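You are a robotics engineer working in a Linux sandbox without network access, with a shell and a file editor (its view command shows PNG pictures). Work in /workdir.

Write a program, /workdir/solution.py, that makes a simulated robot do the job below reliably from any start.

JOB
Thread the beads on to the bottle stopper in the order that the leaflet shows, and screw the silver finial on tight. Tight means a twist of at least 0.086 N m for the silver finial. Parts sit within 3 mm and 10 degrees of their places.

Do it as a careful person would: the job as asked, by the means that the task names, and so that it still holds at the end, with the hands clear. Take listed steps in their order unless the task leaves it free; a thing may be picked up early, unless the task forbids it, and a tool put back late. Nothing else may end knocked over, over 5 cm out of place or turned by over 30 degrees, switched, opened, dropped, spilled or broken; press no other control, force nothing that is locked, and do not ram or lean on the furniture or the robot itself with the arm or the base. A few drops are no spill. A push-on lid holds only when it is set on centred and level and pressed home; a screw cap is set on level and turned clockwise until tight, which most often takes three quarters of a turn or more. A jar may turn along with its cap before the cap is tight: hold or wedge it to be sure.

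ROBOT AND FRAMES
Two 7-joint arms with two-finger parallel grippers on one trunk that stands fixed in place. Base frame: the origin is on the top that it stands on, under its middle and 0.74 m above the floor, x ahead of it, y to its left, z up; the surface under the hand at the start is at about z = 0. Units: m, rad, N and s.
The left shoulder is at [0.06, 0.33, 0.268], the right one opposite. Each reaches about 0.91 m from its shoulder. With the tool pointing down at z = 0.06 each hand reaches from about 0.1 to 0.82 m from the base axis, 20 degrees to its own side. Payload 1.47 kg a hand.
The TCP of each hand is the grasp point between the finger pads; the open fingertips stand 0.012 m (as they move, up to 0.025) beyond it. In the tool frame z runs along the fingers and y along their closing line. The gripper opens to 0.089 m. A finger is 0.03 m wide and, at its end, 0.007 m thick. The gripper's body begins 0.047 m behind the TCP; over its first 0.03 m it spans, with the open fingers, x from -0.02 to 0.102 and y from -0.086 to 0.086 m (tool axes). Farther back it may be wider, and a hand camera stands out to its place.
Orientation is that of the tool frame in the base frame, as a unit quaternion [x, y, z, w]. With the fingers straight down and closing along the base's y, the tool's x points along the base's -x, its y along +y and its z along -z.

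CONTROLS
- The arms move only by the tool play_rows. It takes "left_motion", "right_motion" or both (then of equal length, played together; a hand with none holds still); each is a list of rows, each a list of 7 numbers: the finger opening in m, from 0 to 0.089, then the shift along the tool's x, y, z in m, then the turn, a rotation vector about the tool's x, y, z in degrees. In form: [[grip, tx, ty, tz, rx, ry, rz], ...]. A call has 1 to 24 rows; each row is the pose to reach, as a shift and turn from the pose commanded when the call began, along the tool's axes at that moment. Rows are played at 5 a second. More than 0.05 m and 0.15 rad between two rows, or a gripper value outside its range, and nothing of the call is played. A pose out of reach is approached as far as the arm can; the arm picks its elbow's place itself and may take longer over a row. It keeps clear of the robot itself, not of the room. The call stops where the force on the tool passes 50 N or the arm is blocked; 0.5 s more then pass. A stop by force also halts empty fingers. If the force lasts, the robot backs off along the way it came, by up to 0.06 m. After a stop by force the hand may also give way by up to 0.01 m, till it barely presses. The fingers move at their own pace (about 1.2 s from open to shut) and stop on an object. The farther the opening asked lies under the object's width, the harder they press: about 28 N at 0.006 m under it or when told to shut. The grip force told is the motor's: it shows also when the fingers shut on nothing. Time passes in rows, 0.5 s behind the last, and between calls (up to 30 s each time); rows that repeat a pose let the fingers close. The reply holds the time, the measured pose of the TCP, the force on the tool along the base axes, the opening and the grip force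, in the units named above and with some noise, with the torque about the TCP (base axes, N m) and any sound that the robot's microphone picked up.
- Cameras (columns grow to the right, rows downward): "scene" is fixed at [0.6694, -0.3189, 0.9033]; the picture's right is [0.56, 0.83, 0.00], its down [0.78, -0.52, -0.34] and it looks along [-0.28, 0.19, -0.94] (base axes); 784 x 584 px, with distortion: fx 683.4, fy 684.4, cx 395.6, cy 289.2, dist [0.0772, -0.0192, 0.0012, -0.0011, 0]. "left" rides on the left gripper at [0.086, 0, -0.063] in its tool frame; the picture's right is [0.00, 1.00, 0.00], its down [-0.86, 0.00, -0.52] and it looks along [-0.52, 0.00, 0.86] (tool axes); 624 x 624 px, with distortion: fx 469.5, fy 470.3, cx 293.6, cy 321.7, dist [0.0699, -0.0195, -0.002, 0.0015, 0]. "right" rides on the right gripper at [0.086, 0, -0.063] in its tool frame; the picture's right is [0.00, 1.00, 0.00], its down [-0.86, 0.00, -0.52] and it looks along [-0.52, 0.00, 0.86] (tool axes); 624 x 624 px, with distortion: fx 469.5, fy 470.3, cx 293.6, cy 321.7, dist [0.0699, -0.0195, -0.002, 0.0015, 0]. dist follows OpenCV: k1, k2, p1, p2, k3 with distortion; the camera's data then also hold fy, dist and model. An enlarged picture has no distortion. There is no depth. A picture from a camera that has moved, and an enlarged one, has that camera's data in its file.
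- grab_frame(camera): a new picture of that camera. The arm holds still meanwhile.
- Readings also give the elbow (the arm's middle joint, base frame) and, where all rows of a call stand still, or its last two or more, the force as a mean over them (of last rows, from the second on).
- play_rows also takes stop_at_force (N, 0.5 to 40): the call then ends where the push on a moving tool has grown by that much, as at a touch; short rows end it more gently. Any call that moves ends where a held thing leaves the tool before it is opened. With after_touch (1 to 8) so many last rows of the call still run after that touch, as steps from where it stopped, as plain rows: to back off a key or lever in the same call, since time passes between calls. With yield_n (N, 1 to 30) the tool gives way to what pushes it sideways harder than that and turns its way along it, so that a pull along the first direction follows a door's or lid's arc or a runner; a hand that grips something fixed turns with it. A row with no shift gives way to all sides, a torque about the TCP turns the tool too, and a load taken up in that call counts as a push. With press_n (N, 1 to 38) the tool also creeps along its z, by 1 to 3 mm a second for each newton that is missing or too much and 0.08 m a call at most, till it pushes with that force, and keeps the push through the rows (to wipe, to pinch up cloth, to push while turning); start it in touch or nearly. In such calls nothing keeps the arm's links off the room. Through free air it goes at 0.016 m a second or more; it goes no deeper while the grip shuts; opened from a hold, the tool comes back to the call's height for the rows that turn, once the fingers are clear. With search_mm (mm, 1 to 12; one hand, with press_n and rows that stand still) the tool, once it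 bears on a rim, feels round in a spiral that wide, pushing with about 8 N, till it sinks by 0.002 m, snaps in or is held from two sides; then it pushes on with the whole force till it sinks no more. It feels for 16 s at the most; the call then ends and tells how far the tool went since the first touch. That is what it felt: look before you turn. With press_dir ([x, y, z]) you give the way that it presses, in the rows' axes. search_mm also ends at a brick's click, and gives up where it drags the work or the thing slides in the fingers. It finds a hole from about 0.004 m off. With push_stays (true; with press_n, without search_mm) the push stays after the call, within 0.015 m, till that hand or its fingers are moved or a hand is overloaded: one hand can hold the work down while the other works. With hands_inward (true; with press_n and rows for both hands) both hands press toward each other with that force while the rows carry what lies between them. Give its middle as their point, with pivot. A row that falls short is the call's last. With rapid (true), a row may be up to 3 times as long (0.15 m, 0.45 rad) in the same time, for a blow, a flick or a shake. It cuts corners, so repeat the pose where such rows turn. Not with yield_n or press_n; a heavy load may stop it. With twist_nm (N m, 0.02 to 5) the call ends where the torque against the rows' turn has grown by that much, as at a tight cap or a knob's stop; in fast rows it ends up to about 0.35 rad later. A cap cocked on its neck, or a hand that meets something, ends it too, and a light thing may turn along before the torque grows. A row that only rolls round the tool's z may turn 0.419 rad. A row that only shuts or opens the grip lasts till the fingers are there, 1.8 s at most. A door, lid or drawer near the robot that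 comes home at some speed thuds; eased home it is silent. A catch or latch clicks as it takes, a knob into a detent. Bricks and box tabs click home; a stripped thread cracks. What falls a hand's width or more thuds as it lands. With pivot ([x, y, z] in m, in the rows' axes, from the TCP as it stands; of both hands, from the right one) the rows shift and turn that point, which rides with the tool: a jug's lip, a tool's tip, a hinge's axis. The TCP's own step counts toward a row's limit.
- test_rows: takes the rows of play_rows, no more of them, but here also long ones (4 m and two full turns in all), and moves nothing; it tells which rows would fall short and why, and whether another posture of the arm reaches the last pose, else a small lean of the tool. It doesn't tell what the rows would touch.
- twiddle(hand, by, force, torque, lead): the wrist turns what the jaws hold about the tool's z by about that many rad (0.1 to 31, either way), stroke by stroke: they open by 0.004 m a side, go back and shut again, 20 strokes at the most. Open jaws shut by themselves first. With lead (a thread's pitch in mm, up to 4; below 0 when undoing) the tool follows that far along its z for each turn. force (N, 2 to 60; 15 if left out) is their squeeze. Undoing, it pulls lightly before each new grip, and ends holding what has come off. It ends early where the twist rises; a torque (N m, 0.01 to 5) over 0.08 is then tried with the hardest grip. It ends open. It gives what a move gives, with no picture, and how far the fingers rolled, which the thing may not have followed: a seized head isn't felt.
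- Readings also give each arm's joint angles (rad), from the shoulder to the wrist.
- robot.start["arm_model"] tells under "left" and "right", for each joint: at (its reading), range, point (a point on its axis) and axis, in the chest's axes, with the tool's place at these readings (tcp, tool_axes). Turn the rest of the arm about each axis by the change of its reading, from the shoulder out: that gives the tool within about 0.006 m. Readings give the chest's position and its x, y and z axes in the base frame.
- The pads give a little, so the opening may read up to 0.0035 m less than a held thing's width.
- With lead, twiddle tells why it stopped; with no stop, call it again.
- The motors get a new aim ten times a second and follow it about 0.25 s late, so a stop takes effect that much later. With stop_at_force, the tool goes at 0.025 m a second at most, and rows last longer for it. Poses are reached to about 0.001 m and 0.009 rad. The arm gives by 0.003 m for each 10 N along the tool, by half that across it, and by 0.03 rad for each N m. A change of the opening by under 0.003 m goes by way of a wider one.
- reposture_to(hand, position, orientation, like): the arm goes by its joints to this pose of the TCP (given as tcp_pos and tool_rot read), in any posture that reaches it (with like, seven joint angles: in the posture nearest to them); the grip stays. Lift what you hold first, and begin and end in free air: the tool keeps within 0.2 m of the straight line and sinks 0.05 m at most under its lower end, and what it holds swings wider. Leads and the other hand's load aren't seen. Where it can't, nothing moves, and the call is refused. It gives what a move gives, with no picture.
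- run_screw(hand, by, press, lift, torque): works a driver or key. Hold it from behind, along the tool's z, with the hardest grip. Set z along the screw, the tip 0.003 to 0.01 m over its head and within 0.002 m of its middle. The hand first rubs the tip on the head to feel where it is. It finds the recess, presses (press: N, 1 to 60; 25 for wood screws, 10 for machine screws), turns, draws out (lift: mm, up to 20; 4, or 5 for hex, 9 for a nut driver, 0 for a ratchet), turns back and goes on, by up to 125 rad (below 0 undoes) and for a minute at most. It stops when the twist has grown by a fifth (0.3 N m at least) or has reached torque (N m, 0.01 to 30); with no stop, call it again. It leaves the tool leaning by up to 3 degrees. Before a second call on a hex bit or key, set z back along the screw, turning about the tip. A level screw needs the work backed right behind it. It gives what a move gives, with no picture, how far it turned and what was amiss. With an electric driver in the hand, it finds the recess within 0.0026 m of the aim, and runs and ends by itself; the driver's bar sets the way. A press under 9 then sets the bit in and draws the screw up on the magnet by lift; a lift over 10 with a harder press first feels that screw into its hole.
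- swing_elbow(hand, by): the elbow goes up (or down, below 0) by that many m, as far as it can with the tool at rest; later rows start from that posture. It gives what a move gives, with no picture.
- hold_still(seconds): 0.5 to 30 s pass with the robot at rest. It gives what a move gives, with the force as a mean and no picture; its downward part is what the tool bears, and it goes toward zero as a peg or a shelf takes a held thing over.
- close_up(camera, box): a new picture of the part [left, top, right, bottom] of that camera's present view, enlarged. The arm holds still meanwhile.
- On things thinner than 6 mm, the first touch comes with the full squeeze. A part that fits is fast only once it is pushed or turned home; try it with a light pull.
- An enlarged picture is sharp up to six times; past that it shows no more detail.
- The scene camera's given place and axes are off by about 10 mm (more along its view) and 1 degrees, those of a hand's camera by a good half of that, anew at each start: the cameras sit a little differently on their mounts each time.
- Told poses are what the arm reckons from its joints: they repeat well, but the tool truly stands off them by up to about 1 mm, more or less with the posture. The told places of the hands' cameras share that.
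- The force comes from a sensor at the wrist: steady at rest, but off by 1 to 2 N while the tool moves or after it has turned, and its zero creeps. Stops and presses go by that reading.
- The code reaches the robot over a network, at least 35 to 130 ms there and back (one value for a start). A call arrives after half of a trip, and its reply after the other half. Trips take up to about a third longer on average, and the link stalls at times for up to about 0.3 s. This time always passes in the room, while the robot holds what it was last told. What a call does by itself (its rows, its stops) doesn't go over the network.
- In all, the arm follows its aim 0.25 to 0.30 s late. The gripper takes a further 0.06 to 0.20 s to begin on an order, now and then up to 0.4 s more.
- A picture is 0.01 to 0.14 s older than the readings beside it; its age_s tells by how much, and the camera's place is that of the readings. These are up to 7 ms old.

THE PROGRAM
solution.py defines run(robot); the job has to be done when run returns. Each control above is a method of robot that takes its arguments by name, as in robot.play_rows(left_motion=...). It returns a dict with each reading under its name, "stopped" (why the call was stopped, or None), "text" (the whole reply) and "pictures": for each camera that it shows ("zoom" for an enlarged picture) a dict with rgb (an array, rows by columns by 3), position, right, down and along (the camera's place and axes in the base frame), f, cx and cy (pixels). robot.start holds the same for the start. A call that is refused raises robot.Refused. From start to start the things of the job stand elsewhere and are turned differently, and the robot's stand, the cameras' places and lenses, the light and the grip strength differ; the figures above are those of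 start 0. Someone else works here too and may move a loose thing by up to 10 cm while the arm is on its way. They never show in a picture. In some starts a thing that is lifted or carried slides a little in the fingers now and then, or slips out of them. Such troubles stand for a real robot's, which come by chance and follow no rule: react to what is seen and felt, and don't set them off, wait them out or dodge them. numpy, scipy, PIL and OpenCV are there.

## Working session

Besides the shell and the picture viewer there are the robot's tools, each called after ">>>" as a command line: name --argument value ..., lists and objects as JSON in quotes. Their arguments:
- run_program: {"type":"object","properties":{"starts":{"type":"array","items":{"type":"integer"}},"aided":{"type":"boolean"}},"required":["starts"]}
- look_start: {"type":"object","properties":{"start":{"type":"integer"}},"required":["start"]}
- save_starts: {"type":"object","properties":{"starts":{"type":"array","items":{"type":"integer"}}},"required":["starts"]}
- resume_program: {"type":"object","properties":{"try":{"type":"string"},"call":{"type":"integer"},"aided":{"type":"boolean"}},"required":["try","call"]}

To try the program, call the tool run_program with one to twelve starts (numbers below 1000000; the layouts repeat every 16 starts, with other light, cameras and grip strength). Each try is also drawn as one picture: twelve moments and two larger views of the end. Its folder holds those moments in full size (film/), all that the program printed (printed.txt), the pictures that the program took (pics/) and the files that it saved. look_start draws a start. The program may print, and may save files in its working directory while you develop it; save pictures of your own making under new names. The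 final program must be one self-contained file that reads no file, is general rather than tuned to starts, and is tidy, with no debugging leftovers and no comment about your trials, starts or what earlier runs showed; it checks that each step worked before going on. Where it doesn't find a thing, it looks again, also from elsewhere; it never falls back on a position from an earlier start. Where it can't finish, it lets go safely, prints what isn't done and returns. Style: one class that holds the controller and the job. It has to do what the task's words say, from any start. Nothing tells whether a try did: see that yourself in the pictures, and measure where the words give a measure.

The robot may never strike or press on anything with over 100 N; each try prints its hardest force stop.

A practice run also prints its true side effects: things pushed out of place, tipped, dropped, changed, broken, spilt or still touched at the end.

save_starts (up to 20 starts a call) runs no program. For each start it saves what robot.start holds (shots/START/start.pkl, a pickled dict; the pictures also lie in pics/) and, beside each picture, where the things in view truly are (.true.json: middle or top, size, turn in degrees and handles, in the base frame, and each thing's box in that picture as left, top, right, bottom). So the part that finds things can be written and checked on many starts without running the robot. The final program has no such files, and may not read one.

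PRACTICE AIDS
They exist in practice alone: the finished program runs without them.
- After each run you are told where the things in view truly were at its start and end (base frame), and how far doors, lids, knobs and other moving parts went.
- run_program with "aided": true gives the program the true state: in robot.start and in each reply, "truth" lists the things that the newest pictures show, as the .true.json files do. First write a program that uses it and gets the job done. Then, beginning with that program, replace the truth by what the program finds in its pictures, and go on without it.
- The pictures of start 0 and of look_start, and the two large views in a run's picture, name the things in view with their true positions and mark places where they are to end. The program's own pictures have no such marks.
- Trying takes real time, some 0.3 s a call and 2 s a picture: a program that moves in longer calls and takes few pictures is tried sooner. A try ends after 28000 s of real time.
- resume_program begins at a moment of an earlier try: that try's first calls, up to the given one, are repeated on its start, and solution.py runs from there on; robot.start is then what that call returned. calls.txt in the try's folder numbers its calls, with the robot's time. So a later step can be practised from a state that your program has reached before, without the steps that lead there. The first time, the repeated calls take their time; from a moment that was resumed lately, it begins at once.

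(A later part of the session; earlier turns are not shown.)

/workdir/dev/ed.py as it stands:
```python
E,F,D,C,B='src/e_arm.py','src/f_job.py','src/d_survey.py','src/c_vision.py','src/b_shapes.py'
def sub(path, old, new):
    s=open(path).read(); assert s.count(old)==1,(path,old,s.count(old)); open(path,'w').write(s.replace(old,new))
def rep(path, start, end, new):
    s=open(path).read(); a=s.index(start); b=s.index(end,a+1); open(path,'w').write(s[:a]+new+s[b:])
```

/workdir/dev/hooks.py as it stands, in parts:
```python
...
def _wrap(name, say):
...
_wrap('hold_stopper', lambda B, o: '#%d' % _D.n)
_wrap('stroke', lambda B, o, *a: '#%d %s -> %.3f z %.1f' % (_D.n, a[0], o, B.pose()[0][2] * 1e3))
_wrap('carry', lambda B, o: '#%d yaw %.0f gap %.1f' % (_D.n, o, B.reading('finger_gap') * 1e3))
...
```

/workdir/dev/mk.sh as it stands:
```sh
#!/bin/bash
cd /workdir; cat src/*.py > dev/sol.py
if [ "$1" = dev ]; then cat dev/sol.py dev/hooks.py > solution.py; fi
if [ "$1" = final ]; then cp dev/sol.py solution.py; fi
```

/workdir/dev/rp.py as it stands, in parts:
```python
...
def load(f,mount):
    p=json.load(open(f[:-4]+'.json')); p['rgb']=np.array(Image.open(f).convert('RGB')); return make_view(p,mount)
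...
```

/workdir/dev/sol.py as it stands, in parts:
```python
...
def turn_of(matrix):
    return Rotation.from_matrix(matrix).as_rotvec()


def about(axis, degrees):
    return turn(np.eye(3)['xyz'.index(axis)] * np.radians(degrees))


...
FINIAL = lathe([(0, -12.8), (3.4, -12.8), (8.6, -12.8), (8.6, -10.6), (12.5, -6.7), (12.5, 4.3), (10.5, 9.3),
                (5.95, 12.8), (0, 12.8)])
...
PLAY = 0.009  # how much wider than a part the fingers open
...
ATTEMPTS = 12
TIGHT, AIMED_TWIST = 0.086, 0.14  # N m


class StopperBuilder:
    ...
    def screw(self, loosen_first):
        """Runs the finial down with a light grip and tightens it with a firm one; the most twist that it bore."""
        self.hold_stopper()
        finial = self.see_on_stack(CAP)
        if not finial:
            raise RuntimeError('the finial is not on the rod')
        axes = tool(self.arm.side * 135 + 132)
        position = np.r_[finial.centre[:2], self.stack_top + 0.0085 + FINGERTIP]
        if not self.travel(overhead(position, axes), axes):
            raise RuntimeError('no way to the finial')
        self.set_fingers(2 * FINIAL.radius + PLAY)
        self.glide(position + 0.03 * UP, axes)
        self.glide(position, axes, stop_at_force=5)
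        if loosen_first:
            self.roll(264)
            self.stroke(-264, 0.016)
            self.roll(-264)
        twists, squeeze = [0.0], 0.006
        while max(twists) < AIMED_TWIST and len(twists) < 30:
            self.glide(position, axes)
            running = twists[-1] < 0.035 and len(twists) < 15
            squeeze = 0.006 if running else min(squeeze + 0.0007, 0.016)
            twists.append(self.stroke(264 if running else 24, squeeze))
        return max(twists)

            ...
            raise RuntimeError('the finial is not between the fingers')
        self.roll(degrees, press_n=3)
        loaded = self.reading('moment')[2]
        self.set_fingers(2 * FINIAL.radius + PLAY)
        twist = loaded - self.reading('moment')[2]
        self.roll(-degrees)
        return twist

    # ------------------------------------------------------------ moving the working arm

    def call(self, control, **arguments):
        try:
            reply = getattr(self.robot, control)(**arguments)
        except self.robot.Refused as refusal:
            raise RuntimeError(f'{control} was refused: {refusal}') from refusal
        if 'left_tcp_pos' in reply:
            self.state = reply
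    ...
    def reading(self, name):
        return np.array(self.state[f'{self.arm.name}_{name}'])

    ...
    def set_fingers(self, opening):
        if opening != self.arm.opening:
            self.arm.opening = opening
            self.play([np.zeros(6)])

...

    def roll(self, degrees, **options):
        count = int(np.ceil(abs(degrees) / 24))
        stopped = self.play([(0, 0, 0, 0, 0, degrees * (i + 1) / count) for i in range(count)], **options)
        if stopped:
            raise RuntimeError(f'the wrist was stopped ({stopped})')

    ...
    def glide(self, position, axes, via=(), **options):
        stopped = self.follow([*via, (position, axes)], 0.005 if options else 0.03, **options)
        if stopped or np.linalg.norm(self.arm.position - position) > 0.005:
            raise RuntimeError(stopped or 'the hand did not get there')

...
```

>>> run_program --starts '[212,213,214,215,316,417,518,619,720,821,922,1023]' --aided false

```text
start 212: the program ran to its end; ended at 550 s after 368 calls; force stops 0; side effects: none; picture: runs/029_start212/film.png
truly, at the start (base frame, m): gold spacer bead middle [0.342, -0.225, 0.013], turned -119.0 degrees; teal faceted bead middle [0.568, -0.219, 0.011], turned -42.0 degrees; white pearl bead middle [0.499, -0.021, 0.019], turned -51.0 degrees; pink drum bead middle [0.318, 0.001, 0.013], turned -62.0 degrees; gold spacer bead middle [0.566, -0.031, 0.005], turned -95.0 degrees; silver finial middle [0.271, 0.048, 0.013], turned -54.0 degrees; bottle stopper middle [0.395, -0.06, 0.085], turned 90.0 degrees; red pearl bead middle [0.475, 0.085, 0.019], turned 90.0 degrees; stopper leaflet middle [0.164, -0.03, 0.133], turned 91.0 degrees; bead board middle [0.425, -0.06, 0.029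], turned 90.0 degrees; purple faceted bead middle [0.475, -0.205, 0.019], turned 90.0 degrees
truly, at the end (base frame, m): gold spacer bead middle [0.394, -0.06, 0.145], turned -123.0 degrees; teal faceted bead middle [0.394, -0.06, 0.093], turned -55.0 degrees; white pearl bead middle [0.394, -0.06, 0.114], turned -54.0 degrees; pink drum bead middle [0.394, -0.06, 0.132], turned -59.0 degrees; gold spacer bead middle [0.394, -0.061, 0.077], turned -99.0 degrees; silver finial middle [0.394, -0.06, 0.163], turned 150.0 degrees; purple faceted bead middle [0.475, -0.205, 0.019], turned 90.0 degrees
The leaflet shows: gold spacer, teal faceted bead, white pearl, pink drum, gold spacer.
Trouble in "fetch": the teal faceted bead is no longer where it was.
The finial bears a twist of 0.14 N m.
Done.

start 213: the program ran to its end; ended at 554 s after 374 calls; force stops 0; side effects: none; picture: runs/029_start213/film.png
truly, at the start (base frame, m): gold spacer bead middle [0.486, -0.048, 0.013], turned 157.0 degrees; teal faceted bead middle [0.568, 0.022, 0.011], turned 19.0 degrees; white pearl bead middle [0.493, 0.037, 0.019], turned -87.0 degrees; pink drum bead middle [0.4, -0.228, 0.012], turned 9.0 degrees; gold spacer bead middle [0.541, -0.122, 0.005], turned -96.0 degrees; silver finial middle [0.389, 0.134, 0.021], turned -103.0 degrees; purple faceted bead middle [0.475, -0.155, 0.019], turned 90.0 degrees; bottle stopper middle [0.395, -0.01, 0.085], turned 90.0 degrees; red pearl bead middle [0.475, 0.135, 0.019], turned 90.0 degrees; stopper leaflet middle [0.181, -0.007, 0.133], turned 85.0 degrees; bead board middle [0.425, -0.01, 0.029], turned 90.0 degrees
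truly, at the end (base frame, m): gold spacer bead middle [0.395, -0.01, 0.077], turned 145.0 degrees; teal faceted bead middle [0.395, -0.01, 0.093], turned 16.0 degrees; white pearl bead middle [0.395, -0.01, 0.114], turned -84.0 degrees; pink drum bead middle [0.395, -0.01, 0.132], turned 8.0 degrees; gold spacer bead middle [0.395, -0.01, 0.145], turned -101.0 degrees; silver finial middle [0.395, -0.01, 0.163], turned -151.0 degrees; purple faceted bead middle [0.475, -0.155, 0.019], turned 90.0 degrees
The leaflet shows: gold spacer, teal faceted bead, white pearl, pink drum, gold spacer.
Trouble in "fetch": the white pearl is no longer where it was.
The finial bears a twist of 0.15 N m.
Done.

start 214: the program ran to its end; ended at 455 s after 318 calls; force stops 0; side effects: none; picture: runs/029_start214/film.png
truly, at the start (base frame, m): gold spacer bead middle [0.469, 0.085, 0.013], turned 48.0 degrees; teal faceted bead middle [0.346, -0.027, 0.019], turned -77.0 degrees; white pearl bead middle [0.495, -0.164, 0.011], turned -64.0 degrees; pink drum bead middle [0.395, -0.038, 0.016], turned 33.0 degrees; gold spacer bead middle [0.574, 0.243, 0.005], turned -137.0 degrees; silver finial middle [0.515, 0.083, 0.021], turned 172.0 degrees; bottle stopper middle [0.395, 0.09, 0.085], turned 90.0 degrees; red pearl bead middle [0.475, 0.235, 0.019], turned 90.0 degrees; stopper leaflet middle [0.193, -0.013, 0.133], turned 95.0 degrees; bead board middle [0.425, 0.09, 0.029], turned 90.0 degrees; purple faceted bead middle [0.475, -0.055, 0.019], turned 90.0 degrees
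truly, at the end (base frame, m): gold spacer bead middle [0.394, 0.089, 0.077], turned 26.0 degrees; teal faceted bead middle [0.394, 0.089, 0.093], turned -83.0 degrees; white pearl bead middle [0.394, 0.089, 0.114], turned -78.0 degrees; pink drum bead middle [0.394, 0.089, 0.132], turned 23.0 degrees; gold spacer bead middle [0.394, 0.089, 0.145], turned -129.0 degrees; silver finial middle [0.394, 0.09, 0.163], turned 56.0 degrees; red pearl bead middle [0.474, 0.235, 0.019], turned 90.0 degrees
The leaflet shows: gold spacer, teal faceted bead, white pearl, pink drum, gold spacer.
The finial bears a twist of 0.18 N m.
Done.

start 215: the program ran to its end; ended at 485 s after 323 calls; force stops 0; side effects: none; picture: runs/029_start215/film.png
truly, at the start (base frame, m): gold spacer bead middle [0.502, -0.213, 0.013], turned -88.0 degrees; teal faceted bead middle [0.574, 0.176, 0.011], turned 55.0 degrees; white pearl bead middle [0.56, -0.162, 0.011], turned -11.0 degrees; pink drum bead middle [0.393, -0.286, 0.008], turned 163.0 degrees; gold spacer bead middle [0.409, -0.193, 0.013], turned -2.0 degrees; silver finial middle [0.58, 0.092, 0.012], turned 108.0 degrees; purple faceted bead middle [0.475, -0.155, 0.019], turned 90.0 degrees; bottle stopper middle [0.395, -0.01, 0.085], turned 90.0 degrees; red pearl bead middle [0.475, 0.135, 0.019], turned 90.0 degrees; bead board middle [0.425, -0.01, 0.029], turned 90.0 degrees; stopper leaflet middle [0.185, 0.043, 0.133], turned 95.0 degrees
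truly, at the end (base frame, m): gold spacer bead middle [0.394, -0.01, 0.145], turned -86.0 degrees; teal faceted bead middle [0.395, -0.01, 0.093], turned 3.0 degrees; white pearl bead middle [0.395, -0.01, 0.114], turned -8.0 degrees; pink drum bead middle [0.394, -0.01, 0.132], turned 175.0 degrees; gold spacer bead middle [0.395, -0.01, 0.077], turned 6.0 degrees; silver finial middle [0.395, -0.01, 0.163], turned 21.0 degrees; purple faceted bead middle [0.475, -0.155, 0.019], turned 90.0 degrees
The leaflet shows: gold spacer, teal faceted bead, white pearl, pink drum, gold spacer.
The finial bears a twist of 0.22 N m.
Done.

start 316: the program ran to its end; ended at 483 s after 311 calls; force stops 0; side effects: none; picture: runs/029_start316/film.png
truly, at the start (base frame, m): gold spacer bead middle [0.476, 0.198, 0.013], turned -92.0 degrees; teal faceted bead middle [0.576, -0.072, 0.011], turned 83.0 degrees; white pearl bead middle [0.566, 0.072, 0.011], turned 143.0 degrees; pink drum bead middle [0.493, -0.056, 0.016], turned 10.0 degrees; gold spacer bead middle [0.509, 0.089, 0.013], turned -159.0 degrees; silver finial middle [0.415, 0.234, 0.013], turned 125.0 degrees; red pearl bead middle [0.475, 0.135, 0.019], turned 90.0 degrees; bottle stopper middle [0.395, -0.01, 0.085], turned 90.0 degrees; stopper leaflet middle [0.194, -0.042, 0.133], turned 95.0 degrees; purple faceted bead middle [0.475, -0.155, 0.019], turned 90.0 degrees; bead board middle [0.425, -0.01, 0.029], turned 90.0 degrees
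truly, at the end (base frame, m): gold spacer bead middle [0.395, -0.011, 0.145], turned -101.0 degrees; teal faceted bead middle [0.395, -0.01, 0.093], turned 85.0 degrees; white pearl bead middle [0.395, -0.011, 0.114], turned 138.0 degrees; pink drum bead middle [0.395, -0.011, 0.132], turned 8.0 degrees; gold spacer bead middle [0.395, -0.011, 0.077], turned 167.0 degrees; silver finial middle [0.395, -0.011, 0.163], turned -20.0 degrees; purple faceted bead middle [0.475, -0.155, 0.019], turned 90.0 degrees
The leaflet shows: gold spacer, teal faceted bead, white pearl, pink drum, gold spacer.
The finial bears a twist of 0.17 N m.
Done.

start 417: the program ran to its end; ended at 575 s after 383 calls; force stops 0; side effects: none; picture: runs/029_start417/film.png
truly, at the start (base frame, m): gold spacer bead middle [0.395, -0.025, 0.013], turned 59.0 degrees; teal faceted bead middle [0.543, 0.153, 0.013], turned -90.0 degrees; white pearl bead middle [0.345, 0.163, 0.019], turned -44.0 degrees; pink drum bead middle [0.506, 0.096, 0.016], turned 159.0 degrees; gold spacer bead middle [0.579, 0.116, 0.005], turned -47.0 degrees; silver finial middle [0.408, 0.155, 0.021], turned 60.0 degrees; bottle stopper middle [0.395, 0.09, 0.085], turned 90.0 degrees; stopper leaflet middle [0.198, -0.032, 0.133], turned 90.0 degrees; red pearl bead middle [0.475, 0.235, 0.019], turned 90.0 degrees; purple faceted bead middle [0.475, -0.055, 0.019], turned 90.0 degrees; bead board middle [0.425, 0.09, 0.029], turned 90.0 degrees
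truly, at the end (base frame, m): gold spacer bead middle [0.394, 0.09, 0.077], turned 42.0 degrees; teal faceted bead middle [0.395, 0.09, 0.093], turned -16.0 degrees; white pearl bead middle [0.395, 0.09, 0.114], turned -47.0 degrees; pink drum bead middle [0.395, 0.09, 0.132], turned 150.0 degrees; gold spacer bead middle [0.395, 0.09, 0.145], turned -42.0 degrees; silver finial middle [0.395, 0.09, 0.163], turned -33.0 degrees; red pearl bead middle [0.475, 0.235, 0.019], turned 90.0 degrees
The leaflet shows: gold spacer, teal faceted bead, white pearl, pink drum, gold spacer.
Trouble in "fetch": stopped in row 7 (right hand): the held thing left the tool; the commanded pose is now the measured one.
The finial bears a twist of 0.18 N m.
Done.

start 518: the program ran to its end; ended at 457 s after 338 calls; force stops 0; side effects: none; picture: runs/029_start518/film.png
truly, at the start (base frame, m): gold spacer bead middle [0.469, 0.085, 0.013], turned 48.0 degrees; teal faceted bead middle [0.346, -0.027, 0.019], turned -77.0 degrees; white pearl bead middle [0.495, -0.164, 0.011], turned -64.0 degrees; pink drum bead middle [0.395, -0.038, 0.016], turned 33.0 degrees; gold spacer bead middle [0.574, 0.243, 0.005], turned -137.0 degrees; silver finial middle [0.515, 0.083, 0.021], turned 172.0 degrees; bottle stopper middle [0.395, 0.09, 0.085], turned 90.0 degrees; red pearl bead middle [0.475, 0.235, 0.019], turned 90.0 degrees; bead board middle [0.425, 0.09, 0.029], turned 90.0 degrees; stopper leaflet middle [0.193, -0.013, 0.133], turned 95.0 degrees; purple faceted bead middle [0.475, -0.055, 0.019], turned 90.0 degrees
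truly, at the end (base frame, m): gold spacer bead middle [0.395, 0.089, 0.077], turned 59.0 degrees; teal faceted bead middle [0.395, 0.089, 0.093], turned -90.0 degrees; white pearl bead middle [0.395, 0.089, 0.114], turned -70.0 degrees; pink drum bead middle [0.395, 0.089, 0.132], turned 20.0 degrees; gold spacer bead middle [0.395, 0.09, 0.145], turned -145.0 degrees; silver finial middle [0.395, 0.089, 0.163], turned 78.0 degrees; red pearl bead middle [0.475, 0.235, 0.019], turned 90.0 degrees
The leaflet shows: gold spacer, teal faceted bead, white pearl, pink drum, gold spacer.
The finial bears a twist of 0.19 N m.
Done.

start 619: the program ran to its end; ended at 460 s after 328 calls; force stops 0; side effects: none; picture: runs/029_start619/film.png
truly, at the start (base frame, m): gold spacer bead middle [0.353, 0.036, 0.013], turned -41.0 degrees; teal faceted bead middle [0.364, -0.065, 0.019], turned 103.0 degrees; white pearl bead middle [0.421, -0.271, 0.011], turned -56.0 degrees; pink drum bead middle [0.389, -0.13, 0.016], turned -87.0 degrees; gold spacer bead middle [0.398, 0.057, 0.013], turned 107.0 degrees; silver finial middle [0.56, 0.062, 0.013], turned -117.0 degrees; bottle stopper middle [0.395, -0.01, 0.085], turned 90.0 degrees; stopper leaflet middle [0.179, 0.036, 0.133], turned 89.0 degrees; red pearl bead middle [0.475, 0.135, 0.019], turned 90.0 degrees; purple faceted bead middle [0.475, -0.155, 0.019], turned 90.0 degrees; bead board middle [0.425, -0.01, 0.029], turned 90.0 degrees
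truly, at the end (base frame, m): gold spacer bead middle [0.395, -0.009, 0.077], turned -43.0 degrees; teal faceted bead middle [0.396, -0.01, 0.093], turned 115.0 degrees; white pearl bead middle [0.396, -0.01, 0.114], turned -57.0 degrees; pink drum bead middle [0.396, -0.01, 0.132], turned -76.0 degrees; gold spacer bead middle [0.396, -0.01, 0.145], turned 112.0 degrees; silver finial middle [0.396, -0.01, 0.163], turned 169.0 degrees; purple faceted bead middle [0.475, -0.155, 0.019], turned 90.0 degrees
The leaflet shows: gold spacer, teal faceted bead, white pearl, pink drum, gold spacer.
The finial bears a twist of 0.15 N m.
Done.

start 720: the program ran to its end; ended at 488 s after 328 calls; force stops 0; side effects: none; picture: runs/029_start720/film.png
truly, at the start (base frame, m): gold spacer bead middle [0.392, -0.324, 0.005], turned 166.0 degrees; teal faceted bead middle [0.351, 0.074, 0.019], turned -80.0 degrees; white pearl bead middle [0.396, -0.235, 0.019], turned 56.0 degrees; pink drum bead middle [0.523, -0.081, 0.016], turned -9.0 degrees; gold spacer bead middle [0.331, -0.097, 0.013], turned 28.0 degrees; silver finial middle [0.472, -0.05, 0.021], turned 58.0 degrees; bottle stopper middle [0.395, -0.06, 0.085], turned 90.0 degrees; stopper leaflet middle [0.181, -0.004, 0.133], turned 87.0 degrees; bead board middle [0.425, -0.06, 0.029], turned 90.0 degrees; purple faceted bead middle [0.475, -0.205, 0.019], turned 90.0 degrees; red pearl bead middle [0.475, 0.085, 0.019], turned 90.0 degrees
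truly, at the end (base frame, m): gold spacer bead middle [0.394, -0.06, 0.145], turned 162.0 degrees; teal faceted bead middle [0.394, -0.06, 0.093], turned -73.0 degrees; white pearl bead middle [0.394, -0.06, 0.114], turned 48.0 degrees; pink drum bead middle [0.394, -0.06, 0.132], turned 6.0 degrees; gold spacer bead middle [0.395, -0.06, 0.077], turned 17.0 degrees; silver finial middle [0.394, -0.06, 0.163], turned -14.0 degrees; purple faceted bead middle [0.475, -0.205, 0.019], turned 90.0 degrees
The leaflet shows: gold spacer, teal faceted bead, white pearl, pink drum, gold spacer.
The finial bears a twist of 0.17 N m.
Done.

start 821: the program ran to its end; ended at 488 s after 331 calls; force stops 0; side effects: none; picture: runs/029_start821/film.png
truly, at the start (base frame, m): gold spacer bead middle [0.486, -0.048, 0.013], turned 157.0 degrees; teal faceted bead middle [0.568, 0.022, 0.011], turned 19.0 degrees; white pearl bead middle [0.493, 0.037, 0.019], turned -87.0 degrees; pink drum bead middle [0.4, -0.228, 0.012], turned 9.0 degrees; gold spacer bead middle [0.541, -0.122, 0.005], turned -96.0 degrees; silver finial middle [0.389, 0.134, 0.021], turned -103.0 degrees; bottle stopper middle [0.395, -0.01, 0.085], turned 90.0 degrees; red pearl bead middle [0.475, 0.135, 0.019], turned 90.0 degrees; stopper leaflet middle [0.181, -0.007, 0.133], turned 85.0 degrees; bead board middle [0.425, -0.01, 0.029], turned 90.0 degrees; purple faceted bead middle [0.475, -0.155, 0.019], turned 90.0 degrees
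truly, at the end (base frame, m): gold spacer bead middle [0.395, -0.01, 0.077], turned 156.0 degrees; teal faceted bead middle [0.395, -0.01, 0.093], turned 22.0 degrees; white pearl bead middle [0.396, -0.011, 0.114], turned -96.0 degrees; pink drum bead middle [0.395, -0.01, 0.132], turned -1.0 degrees; gold spacer bead middle [0.395, -0.011, 0.145], turned -97.0 degrees; silver finial middle [0.395, -0.01, 0.163], turned 128.0 degrees; purple faceted bead middle [0.475, -0.155, 0.019], turned 90.0 degrees
The leaflet shows: gold spacer, teal faceted bead, white pearl, pink drum, gold spacer.
The finial bears a twist of 0.15 N m.
Done.

start 922: the program ran to its end; ended at 552 s after 373 calls; force stops 0; side effects: none; picture: runs/029_start922/film.png
truly, at the start (base frame, m): gold spacer bead middle [0.358, 0.1, 0.013], turned -20.0 degrees; teal faceted bead middle [0.469, -0.041, 0.019], turned 35.0 degrees; white pearl bead middle [0.519, 0.016, 0.019], turned -20.0 degrees; pink drum bead middle [0.56, -0.078, 0.008], turned -164.0 degrees; gold spacer bead middle [0.576, -0.126, 0.005], turned 111.0 degrees; silver finial middle [0.563, 0.1, 0.013], turned 109.0 degrees; purple faceted bead middle [0.475, -0.155, 0.019], turned 90.0 degrees; red pearl bead middle [0.475, 0.135, 0.019], turned 90.0 degrees; bottle stopper middle [0.395, -0.01, 0.085], turned 90.0 degrees; bead board middle [0.425, -0.01, 0.029], turned 90.0 degrees; stopper leaflet middle [0.187, 0.0, 0.133], turned 91.0 degrees
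truly, at the end (base frame, m): gold spacer bead middle [0.394, -0.011, 0.077], turned -18.0 degrees; teal faceted bead middle [0.395, -0.011, 0.093], turned 36.0 degrees; white pearl bead middle [0.394, -0.011, 0.114], turned -24.0 degrees; pink drum bead middle [0.394, -0.011, 0.132], turned -165.0 degrees; gold spacer bead middle [0.394, -0.011, 0.145], turned 111.0 degrees; silver finial middle [0.395, -0.011, 0.163], turned 15.0 degrees; purple faceted bead middle [0.475, -0.155, 0.019], turned 90.0 degrees
The leaflet shows: gold spacer, teal faceted bead, white pearl, pink drum, gold spacer.
Trouble in "fetch": the gold spacer is no longer where it was.
The finial bears a twist of 0.14 N m.
Done.

start 1023: the program ran to its end; ended at 449 s after 310 calls; force stops 0; side effects: none; picture: runs/029_start1023/film.png
truly, at the start (base frame, m): gold spacer bead middle [0.491, 0.176, 0.013], turned 16.0 degrees; teal faceted bead middle [0.504, 0.122, 0.019], turned 14.0 degrees; white pearl bead middle [0.41, 0.032, 0.019], turned -9.0 degrees; pink drum bead middle [0.351, -0.013, 0.016], turned 164.0 degrees; gold spacer bead middle [0.532, -0.08, 0.009], turned 120.0 degrees; silver finial middle [0.37, 0.241, 0.021], turned -38.0 degrees; bottle stopper middle [0.395, 0.09, 0.085], turned 90.0 degrees; stopper leaflet middle [0.195, -0.02, 0.133], turned 87.0 degrees; red pearl bead middle [0.475, 0.235, 0.019], turned 90.0 degrees; purple faceted bead middle [0.475, -0.055, 0.019], turned 90.0 degrees; bead board middle [0.425, 0.09, 0.029], turned 90.0 degrees
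truly, at the end (base frame, m): gold spacer bead middle [0.395, 0.09, 0.077], turned 11.0 degrees; teal faceted bead middle [0.395, 0.09, 0.093], turned 9.0 degrees; white pearl bead middle [0.395, 0.09, 0.114], turned -9.0 degrees; pink drum bead middle [0.395, 0.09, 0.132], turned 165.0 degrees; gold spacer bead middle [0.395, 0.09, 0.145], turned 120.0 degrees; silver finial middle [0.395, 0.09, 0.163], turned 180.0 degrees; red pearl bead middle [0.475, 0.235, 0.019], turned 90.0 degrees
The leaflet shows: gold spacer, teal faceted bead, white pearl, pink drum, gold spacer.
The finial bears a twist of 0.15 N m.
Done.
```

```bash
cd /workdir && tail -22 runs/029_start212/calls.txt | tr '\n' ';'; cat > solution.py <<'EOF'
import numpy as np
def run(robot):
    s = robot.start
    print(s['left_tcp_pos'], s['left_finger_gap'], s['right_finger_gap'])
    def mean():
        return np.mean([robot.hold_still(seconds=0.5)['left_moment'][2] for _ in range(4)])
    m0 = mean()
    g = 0.016
    r = robot.play_rows(left_motion=[[g,0,0,0,0,0,0]])
    for i in range(25):
        r = robot.play_rows(left_motion=[[g,0,0,0,0,0,1.0]])
        t = mean() - m0
        print(i, 'twist %.3f' % t)
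        if t > 0.095: break
    robot.play_rows(left_motion=[[0.04,0,0,0,0,0,0]])
    print('unloaded %.3f' % (mean() - m0))
EOF
```

```text
347 514.9 s play_rows;348 516.1 s play_rows;349 517.0 s play_rows;350 518.3 s play_rows;351 519.2 s play_rows;352 520.0 s play_rows;353 521.5 s play_rows;354 524.7 s play_rows;355 526.0 s play_rows;356 528.8 s play_rows;357 529.8 s play_rows;358 531.1 s play_rows;359 534.6 s reposture_to;360 535.9 s play_rows;361 538.3 s play_rows;362 541.7 s reposture_to;363 544.1 s reposture_to;364 544.2 s close_up;365 544.3 s close_up;366 547.6 s reposture_to;367 547.7 s close_up;368 550.2 s reposture_to;
```

>>> resume_program --try "029_start212" --call 356

```text
start 212: the program ran to its end; ended at 671 s after 135 calls; force stops 0; side effects: stopper is still touched; bead teal is still touched; picture: runs/030_start212/film.png
truly, at the start (base frame, m): gold spacer bead middle [0.342, -0.225, 0.013], turned -119.0 degrees; teal faceted bead middle [0.568, -0.219, 0.011], turned -42.0 degrees; white pearl bead middle [0.499, -0.021, 0.019], turned -51.0 degrees; pink drum bead middle [0.318, 0.001, 0.013], turned -62.0 degrees; gold spacer bead middle [0.566, -0.031, 0.005], turned -95.0 degrees; silver finial middle [0.271, 0.048, 0.013], turned -54.0 degrees; bottle stopper middle [0.395, -0.06, 0.085], turned 90.0 degrees; red pearl bead middle [0.475, 0.085, 0.019], turned 90.0 degrees; stopper leaflet middle [0.164, -0.03, 0.133], turned 91.0 degrees; bead board middle [0.425, -0.06, 0.029], turned 90.0 degrees; purple faceted bead middle [0.475, -0.205, 0.019], turned 90.0 degrees
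truly, at the end (base frame, m): gold spacer bead middle [0.394, -0.06, 0.145], turned -127.0 degrees; teal faceted bead middle [0.394, -0.06, 0.093], turned -57.0 degrees; white pearl bead middle [0.394, -0.06, 0.114], turned -57.0 degrees; pink drum bead middle [0.394, -0.06, 0.132], turned -62.0 degrees; gold spacer bead middle [0.394, -0.06, 0.077], turned -101.0 degrees; silver finial middle [0.394, -0.061, 0.163], turned 137.0 degrees; bottle stopper middle [0.394, -0.06, 0.085], turned 90.0 degrees; bead board middle [0.425, -0.06, 0.029], turned 90.0 degrees; purple faceted bead middle [0.475, -0.205, 0.019], turned 90.0 degrees; red pearl bead middle [0.475, 0.085, 0.019], turned 90.0 degrees; stopper leaflet middle [0.164, -0.03, 0.133], turned 91.0 degrees
[0.3942, -0.0603, 0.1805] 0.0339 0.0265
0 twist 0.075
1 twist 0.065
2 twist 0.073
3 twist 0.058
4 twist 0.072
5 twist 0.087
6 twist 0.077
7 twist 0.093
8 twist 0.073
9 twist 0.083
10 twist 0.068
11 twist 0.070
12 twist 0.083
13 twist 0.070
14 twist 0.078
15 twist 0.080
16 twist 0.092
17 twist 0.065
18 twist 0.087
19 twist 0.085
20 twist 0.095
21 twist 0.078
22 twist 0.080
23 twist 0.065
24 twist 0.088
unloaded 0.000
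```

```bash
cd /workdir && awk 'NR>=296 && NR<=357 {printf "%s:%.1f%s ", $1, $2-p, ($4=="play_rows"?"":substr($4,1,3))} {p=$2}' runs/029_start212/calls.txt; echo; python3 -c "
import json,glob
f=sorted(glob.glob('shots/*/pics/*.true.json'))[0]
t=json.load(open(f)); t=t if isinstance(t,list) else t.get('things',t)
print([x for x in t if 'finial' in x['name']])"
```

```text
296:1.5 297:3.6 298:1.4 299:1.7rep 300:0.1clo 301:2.4rep 302:0.1clo 303:5.1rep 304:1.0 305:1.1 306:1.8 307:0.8 308:1.2 309:3.3 310:1.3 311:2.8 312:0.8 313:1.3 314:3.4 315:1.3 316:2.8 317:0.8 318:1.3 319:3.2 320:1.3 321:2.8 322:0.8 323:1.3 324:3.2 325:1.3 326:2.8 327:0.9 328:1.6 329:3.2 330:1.3 331:2.8 332:0.9 333:1.2 334:3.3 335:1.2 336:2.8 337:0.9 338:1.2 339:3.3 340:1.6 341:2.8 342:0.8 343:1.3 344:3.2 345:1.3 346:2.8 347:0.8 348:1.2 349:0.9 350:1.3 351:0.9 352:0.8 353:1.5 354:3.2 355:1.3 356:2.8 357:1.0 
[{'name': 'silver finial', 'centre': [0.472, -0.05, 0.021], 'size': [0.025, 0.025, 0.026], 'yaw': 58.0, 'tilt': 0, 'foot_top_z': [0.008, 0.035], 'box': [226, 220, 253, 249]}]
```

```bash
cd /workdir && cat > solution.py <<'EOF'
import numpy as np
def run(robot):
    s = robot.start
    def truth():
        r = robot.grab_frame(camera='left')
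        f = [t for t in r['truth'] if 'finial' in t['name']]
        return (f[0]['yaw'], f[0]['centre'][2]) if f else None, r['left_moment'][2]
    def roll(g, deg, **k):
        n = int(np.ceil(abs(deg) / 24))
        return robot.play_rows(left_motion=[[g,0,0,0,0,0,deg*(i+1)/n] for i in range(n)], **k)
    print(truth())
    g = 0.016
    for block, (step, count) in enumerate(((24, 11), (12, 12), (12, 10))):
        m0 = robot.hold_still(seconds=0.5)['left_moment'][2]
        r = robot.play_rows(left_motion=[[g,0,0,0,0,0,0]])
        out = []
        for i in range(count):
            r = roll(g, step, press_n=3)
            a = r['left_moment'][2] - m0
            t, b = truth()
            out.append('%s %.2f/%.2f' % (t and int(t[0]), a, b - m0))
        print(' | '.join(out), t)
        robot.play_rows(left_motion=[[0.034,0,0,0,0,0,0]])
        roll(0.034, -step * count)
EOF
```

```text
(no output)
```

>>> resume_program --try "029_start212" --call 341 --aided true

```text
start 212: the program crashed; ended at 505 s after 1 calls; force stops 0; side effects: stopper is still touched; bead teal is still touched; picture: runs/031_start212/film.png
truly, at the start (base frame, m): gold spacer bead middle [0.342, -0.225, 0.013], turned -119.0 degrees; teal faceted bead middle [0.568, -0.219, 0.011], turned -42.0 degrees; white pearl bead middle [0.499, -0.021, 0.019], turned -51.0 degrees; pink drum bead middle [0.318, 0.001, 0.013], turned -62.0 degrees; gold spacer bead middle [0.566, -0.031, 0.005], turned -95.0 degrees; silver finial middle [0.271, 0.048, 0.013], turned -54.0 degrees; bottle stopper middle [0.395, -0.06, 0.085], turned 90.0 degrees; red pearl bead middle [0.475, 0.085, 0.019], turned 90.0 degrees; stopper leaflet middle [0.164, -0.03, 0.133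], turned 91.0 degrees; bead board middle [0.425, -0.06, 0.029], turned 90.0 degrees; purple faceted bead middle [0.475, -0.205, 0.019], turned 90.0 degrees
truly, at the end (base frame, m): gold spacer bead middle [0.394, -0.06, 0.145], turned -122.0 degrees; teal faceted bead middle [0.394, -0.06, 0.093], turned -54.0 degrees; white pearl bead middle [0.394, -0.06, 0.115], turned -53.0 degrees; pink drum bead middle [0.394, -0.06, 0.133], turned -58.0 degrees; gold spacer bead middle [0.394, -0.06, 0.077], turned -99.0 degrees; silver finial middle [0.394, -0.06, 0.164], turned -124.0 degrees; bottle stopper middle [0.394, -0.06, 0.085], turned 91.0 degrees; bead board middle [0.425, -0.06, 0.029], turned 90.0 degrees; purple faceted bead middle [0.475, -0.205, 0.019], turned 90.0 degrees; red pearl bead middle [0.475, 0.085, 0.019], turned 90.0 degrees; stopper leaflet middle [0.164, -0.03, 0.133], turned 91.0 degrees
Traceback (most recent call last):
  File "solution.py", line 11, in run
    print(truth())
          ~~~~~^^
  File "solution.py", line 7, in truth
    return (f[0]['yaw'], f[0]['centre'][2]) if f else None, r['left_moment'][2]
                                                            ~^^^^^^^^^^^^^^^
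KeyError: 'left_moment'
```

```bash
cd /workdir && sed -i "s/if f else None, r\['left_moment'\]\[2\]/if f else None, robot.hold_still(seconds=1.0)['left_moment'][2]/" solution.py && grep -n hold_still solution.py | head -1
```

```text
7:        return (f[0]['yaw'], f[0]['centre'][2]) if f else None, robot.hold_still(seconds=1.0)['left_moment'][2]
```

>>> resume_program --try "029_start212" --call 341 --aided true

```text
start 212: the program ran to its end; ended at 608 s after 113 calls; force stops 0; side effects: stopper is still touched; bead teal is still touched; picture: runs/032_start212/film.png
truly, at the start (base frame, m): gold spacer bead middle [0.342, -0.225, 0.013], turned -119.0 degrees; teal faceted bead middle [0.568, -0.219, 0.011], turned -42.0 degrees; white pearl bead middle [0.499, -0.021, 0.019], turned -51.0 degrees; pink drum bead middle [0.318, 0.001, 0.013], turned -62.0 degrees; gold spacer bead middle [0.566, -0.031, 0.005], turned -95.0 degrees; silver finial middle [0.271, 0.048, 0.013], turned -54.0 degrees; bottle stopper middle [0.395, -0.06, 0.085], turned 90.0 degrees; red pearl bead middle [0.475, 0.085, 0.019], turned 90.0 degrees; stopper leaflet middle [0.164, -0.03, 0.133], turned 91.0 degrees; bead board middle [0.425, -0.06, 0.029], turned 90.0 degrees; purple faceted bead middle [0.475, -0.205, 0.019], turned 90.0 degrees
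truly, at the end (base frame, m): gold spacer bead middle [0.394, -0.06, 0.145], turned -126.0 degrees; teal faceted bead middle [0.394, -0.06, 0.093], turned -56.0 degrees; white pearl bead middle [0.394, -0.06, 0.114], turned -56.0 degrees; pink drum bead middle [0.394, -0.06, 0.132], turned -61.0 degrees; gold spacer bead middle [0.394, -0.06, 0.077], turned -100.0 degrees; silver finial middle [0.394, -0.06, 0.163], turned 159.0 degrees; bottle stopper middle [0.394, -0.06, 0.085], turned 91.0 degrees; bead board middle [0.425, -0.06, 0.029], turned 90.0 degrees; purple faceted bead middle [0.475, -0.205, 0.019], turned 90.0 degrees; red pearl bead middle [0.475, 0.085, 0.019], turned 90.0 degrees; stopper leaflet middle [0.164, -0.03, 0.133], turned 91.0 degrees
((-124.0, 0.164), 0.0)
-148 -0.02/-0.02 | -172 0.01/0.00 | 164 0.01/0.01 | 140 0.01/0.00 | 116 -0.01/-0.02 | 92 0.00/-0.03 | 68 0.01/-0.02 | 44 0.00/-0.01 | 20 0.01/0.01 | -4 0.03/0.01 | -28 0.02/-0.01 (-28.0, 0.163)
-39 0.01/0.01 | -52 0.04/0.02 | -64 0.07/0.02 | -76 0.07/0.01 | -87 0.07/0.03 | -99 0.10/0.02 | -111 0.12/0.03 | -123 0.12/0.04 | -135 0.14/0.06 | -146 0.18/0.04 | -156 0.16/0.08 | -163 0.14/0.04 (-163.0, 0.163)
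-167 0.16/0.08 | -175 0.21/0.08 | 174 0.25/0.09 | 166 0.24/0.14 | 166 0.13/0.08 | 165 0.11/0.06 | 165 0.17/0.06 | 162 0.22/0.10 | 159 0.18/0.08 | 159 0.11/0.05 (159.0, 0.163)
```

```bash
cd /workdir && cat > solution.py <<'EOF'
import numpy as np
from scipy.spatial.transform import Rotation as R
def run(robot):
    def truth():
        r = robot.grab_frame(camera='left')
        f = [t for t in r['truth'] if 'finial' in t['name']]
        return (f[0]['yaw'], f[0]['centre'][2]) if f else None
    def roll(g, deg, **k):
        n = int(np.ceil(abs(deg) / 24))
        return robot.play_rows(left_motion=[[g,0,0,0,0,0,deg*(i+1)/n] for i in range(n)], **k)
    print(truth())
    g = 0.019
    for i in range(11):
        a = robot.play_rows(left_motion=[[g,0,0,0,0,0,0]])
        r = roll(g, 264, press_n=3, twist_nm=0.14)
        o = robot.play_rows(left_motion=[[0.034,0,0,0,0,0,0]])
        d = np.degrees((R.from_quat(a['left_tool_rot']).inv() * R.from_quat(o['left_tool_rot'])).as_rotvec()[2]) % 360
        print(i, 'm %.2f %.2f %.2f' % (a['left_moment'][2], r['left_moment'][2], o['left_moment'][2]), 'turned %.0f' % d, 'z %.4f' % o['left_tcp_pos'][2], truth(), r['stopped'])
        roll(0.034, -d)
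EOF
```

```text
(no output)
```

>>> resume_program --try "029_start212" --call 307 --aided true

```text
start 212: the program ran to its end; ended at 525 s after 56 calls; force stops 0; side effects: stopper is still touched; bead teal is still touched; picture: runs/033_start212/film.png
truly, at the start (base frame, m): gold spacer bead middle [0.342, -0.225, 0.013], turned -119.0 degrees; teal faceted bead middle [0.568, -0.219, 0.011], turned -42.0 degrees; white pearl bead middle [0.499, -0.021, 0.019], turned -51.0 degrees; pink drum bead middle [0.318, 0.001, 0.013], turned -62.0 degrees; gold spacer bead middle [0.566, -0.031, 0.005], turned -95.0 degrees; silver finial middle [0.271, 0.048, 0.013], turned -54.0 degrees; bottle stopper middle [0.395, -0.06, 0.085], turned 90.0 degrees; red pearl bead middle [0.475, 0.085, 0.019], turned 90.0 degrees; stopper leaflet middle [0.164, -0.03, 0.133], turned 91.0 degrees; bead board middle [0.425, -0.06, 0.029], turned 90.0 degrees; purple faceted bead middle [0.475, -0.205, 0.019], turned 90.0 degrees
truly, at the end (base frame, m): gold spacer bead middle [0.395, -0.06, 0.145], turned -123.0 degrees; teal faceted bead middle [0.395, -0.06, 0.093], turned -55.0 degrees; white pearl bead middle [0.395, -0.06, 0.114], turned -54.0 degrees; pink drum bead middle [0.395, -0.06, 0.132], turned -59.0 degrees; gold spacer bead middle [0.394, -0.06, 0.077], turned -100.0 degrees; silver finial middle [0.395, -0.06, 0.163], turned -134.0 degrees; bottle stopper middle [0.395, -0.06, 0.085], turned 90.0 degrees; bead board middle [0.425, -0.06, 0.029], turned 90.0 degrees; purple faceted bead middle [0.475, -0.205, 0.019], turned 90.0 degrees; red pearl bead middle [0.475, 0.085, 0.019], turned 90.0 degrees; stopper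 leaflet middle [0.164, -0.03, 0.133], turned 91.0 degrees
(-75.0, 0.167)
0 m 0.00 0.03 0.00 turned 264 z 0.1815 (21.0, 0.167) None
1 m 0.01 0.01 -0.01 turned 264 z 0.1795 (116.0, 0.166) None
2 m 0.02 0.01 0.00 turned 265 z 0.1784 (-148.0, 0.166) None
3 m 0.01 -0.01 0.01 turned 265 z 0.1763 (-53.0, 0.165) None
4 m 0.01 0.02 0.01 turned 264 z 0.1748 (42.0, 0.165) None
5 m 0.00 0.00 0.01 turned 265 z 0.1734 (138.0, 0.164) None
6 m 0.01 0.02 0.01 turned 264 z 0.1724 (-126.0, 0.164) None
7 m 0.00 0.06 0.01 turned 264 z 0.1705 (-30.0, 0.163) None
8 m -0.01 -0.11 -0.01 turned 83 z 0.1701 (-113.0, 0.163) stopped in row 4 (left hand): the torque grew by the amount asked; the commanded pose is now the measured one
9 m 0.00 -0.04 -0.01 turned 10 z 0.1698 (-118.0, 0.163) stopped in row 2 (left hand): the torque grew by the amount asked; the commanded pose is now the measured one
10 m -0.01 -0.10 0.00 turned 12 z 0.1696 (-134.0, 0.163) stopped in row 2 (left hand): the torque grew by the amount asked; the commanded pose is now the measured one
```

```bash
cd /workdir && python3 - <<'EOF'
import sys; sys.path.insert(0,'dev')
from ed import *
rep(F, "        twists, squeeze = [0.0], 0.006\n", "    # ------------------------------------------------------------ moving the working arm", '''        twists, squeeze = [0.0], LIGHT_SQUEEZE
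        while max(twists) < AIMED_TWIST and len(twists) < 30:
            self.glide(position, axes)
            if abs(twists[-1]) < FREE_TWIST and len(twists) < 15:
                twists.append(self.stroke(264, LIGHT_SQUEEZE, twist_nm=AIMED_TWIST))
            else:
                squeeze = min(squeeze + 0.0007, FIRM_SQUEEZE)
                twists.append(self.stroke(24, squeeze))
        return max(twists)

    def stroke(self, degrees, squeeze, **guard):
        """Turns the finial clockwise and takes the open fingers back; the twist that it bore at the end."""
        self.set_fingers(2 * FINIAL.radius - squeeze)
        if self.reading('finger_gap') < 2 * FINIAL.radius - 0.0045:
            raise RuntimeError('the finial is not between the fingers')
        halfway = self.arm.axes @ about('z', degrees / 2)
        self.roll(degrees, press_n=3, **guard)
        loaded = self.reading('moment')[2]
        self.set_fingers(2 * FINIAL.radius + PLAY)
        twist = loaded - self.reading('moment')[2]
        self.roll(np.degrees(turn_of(self.arm.axes.T @ halfway)[2]) - degrees / 2)
        return twist

''')
sub(F, "            self.stroke(-264, 0.016)\n", "            self.stroke(-264, FIRM_SQUEEZE)\n")
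sub(F, "TIGHT, AIMED_TWIST = 0.086, 0.14  # N m\n", "FREE_TWIST, TIGHT, AIMED_TWIST = 0.035, 0.086, 0.14  # N m\nLIGHT_SQUEEZE, FIRM_SQUEEZE = 0.006, 0.016  # how far under the finial's width the fingers are told to close\n")
sub(F, '''    def roll(self, degrees, **options):
        count = int(np.ceil(abs(degrees) / 24))
''', '''    def roll(self, degrees, **options):
        """Turns the tool about its own axis; only a rising torque may end that early."""
        count = max(1, int(np.ceil(abs(degrees) / 24)))
''')
sub(F, """        if stopped:
            raise RuntimeError(f'the wrist was stopped ({stopped})')""", """        if stopped and 'torque' not in stopped:
            raise RuntimeError(f'the wrist was stopped ({stopped})')""")
sub('dev/hooks.py', "_wrap('stroke', lambda B, o, *a: ", "_wrap('stroke', lambda B, o, *a, **k: ")
EOF
bash dev/mk.sh dev; python3 -c "import solution" && echo ok
```

```text
ok
```

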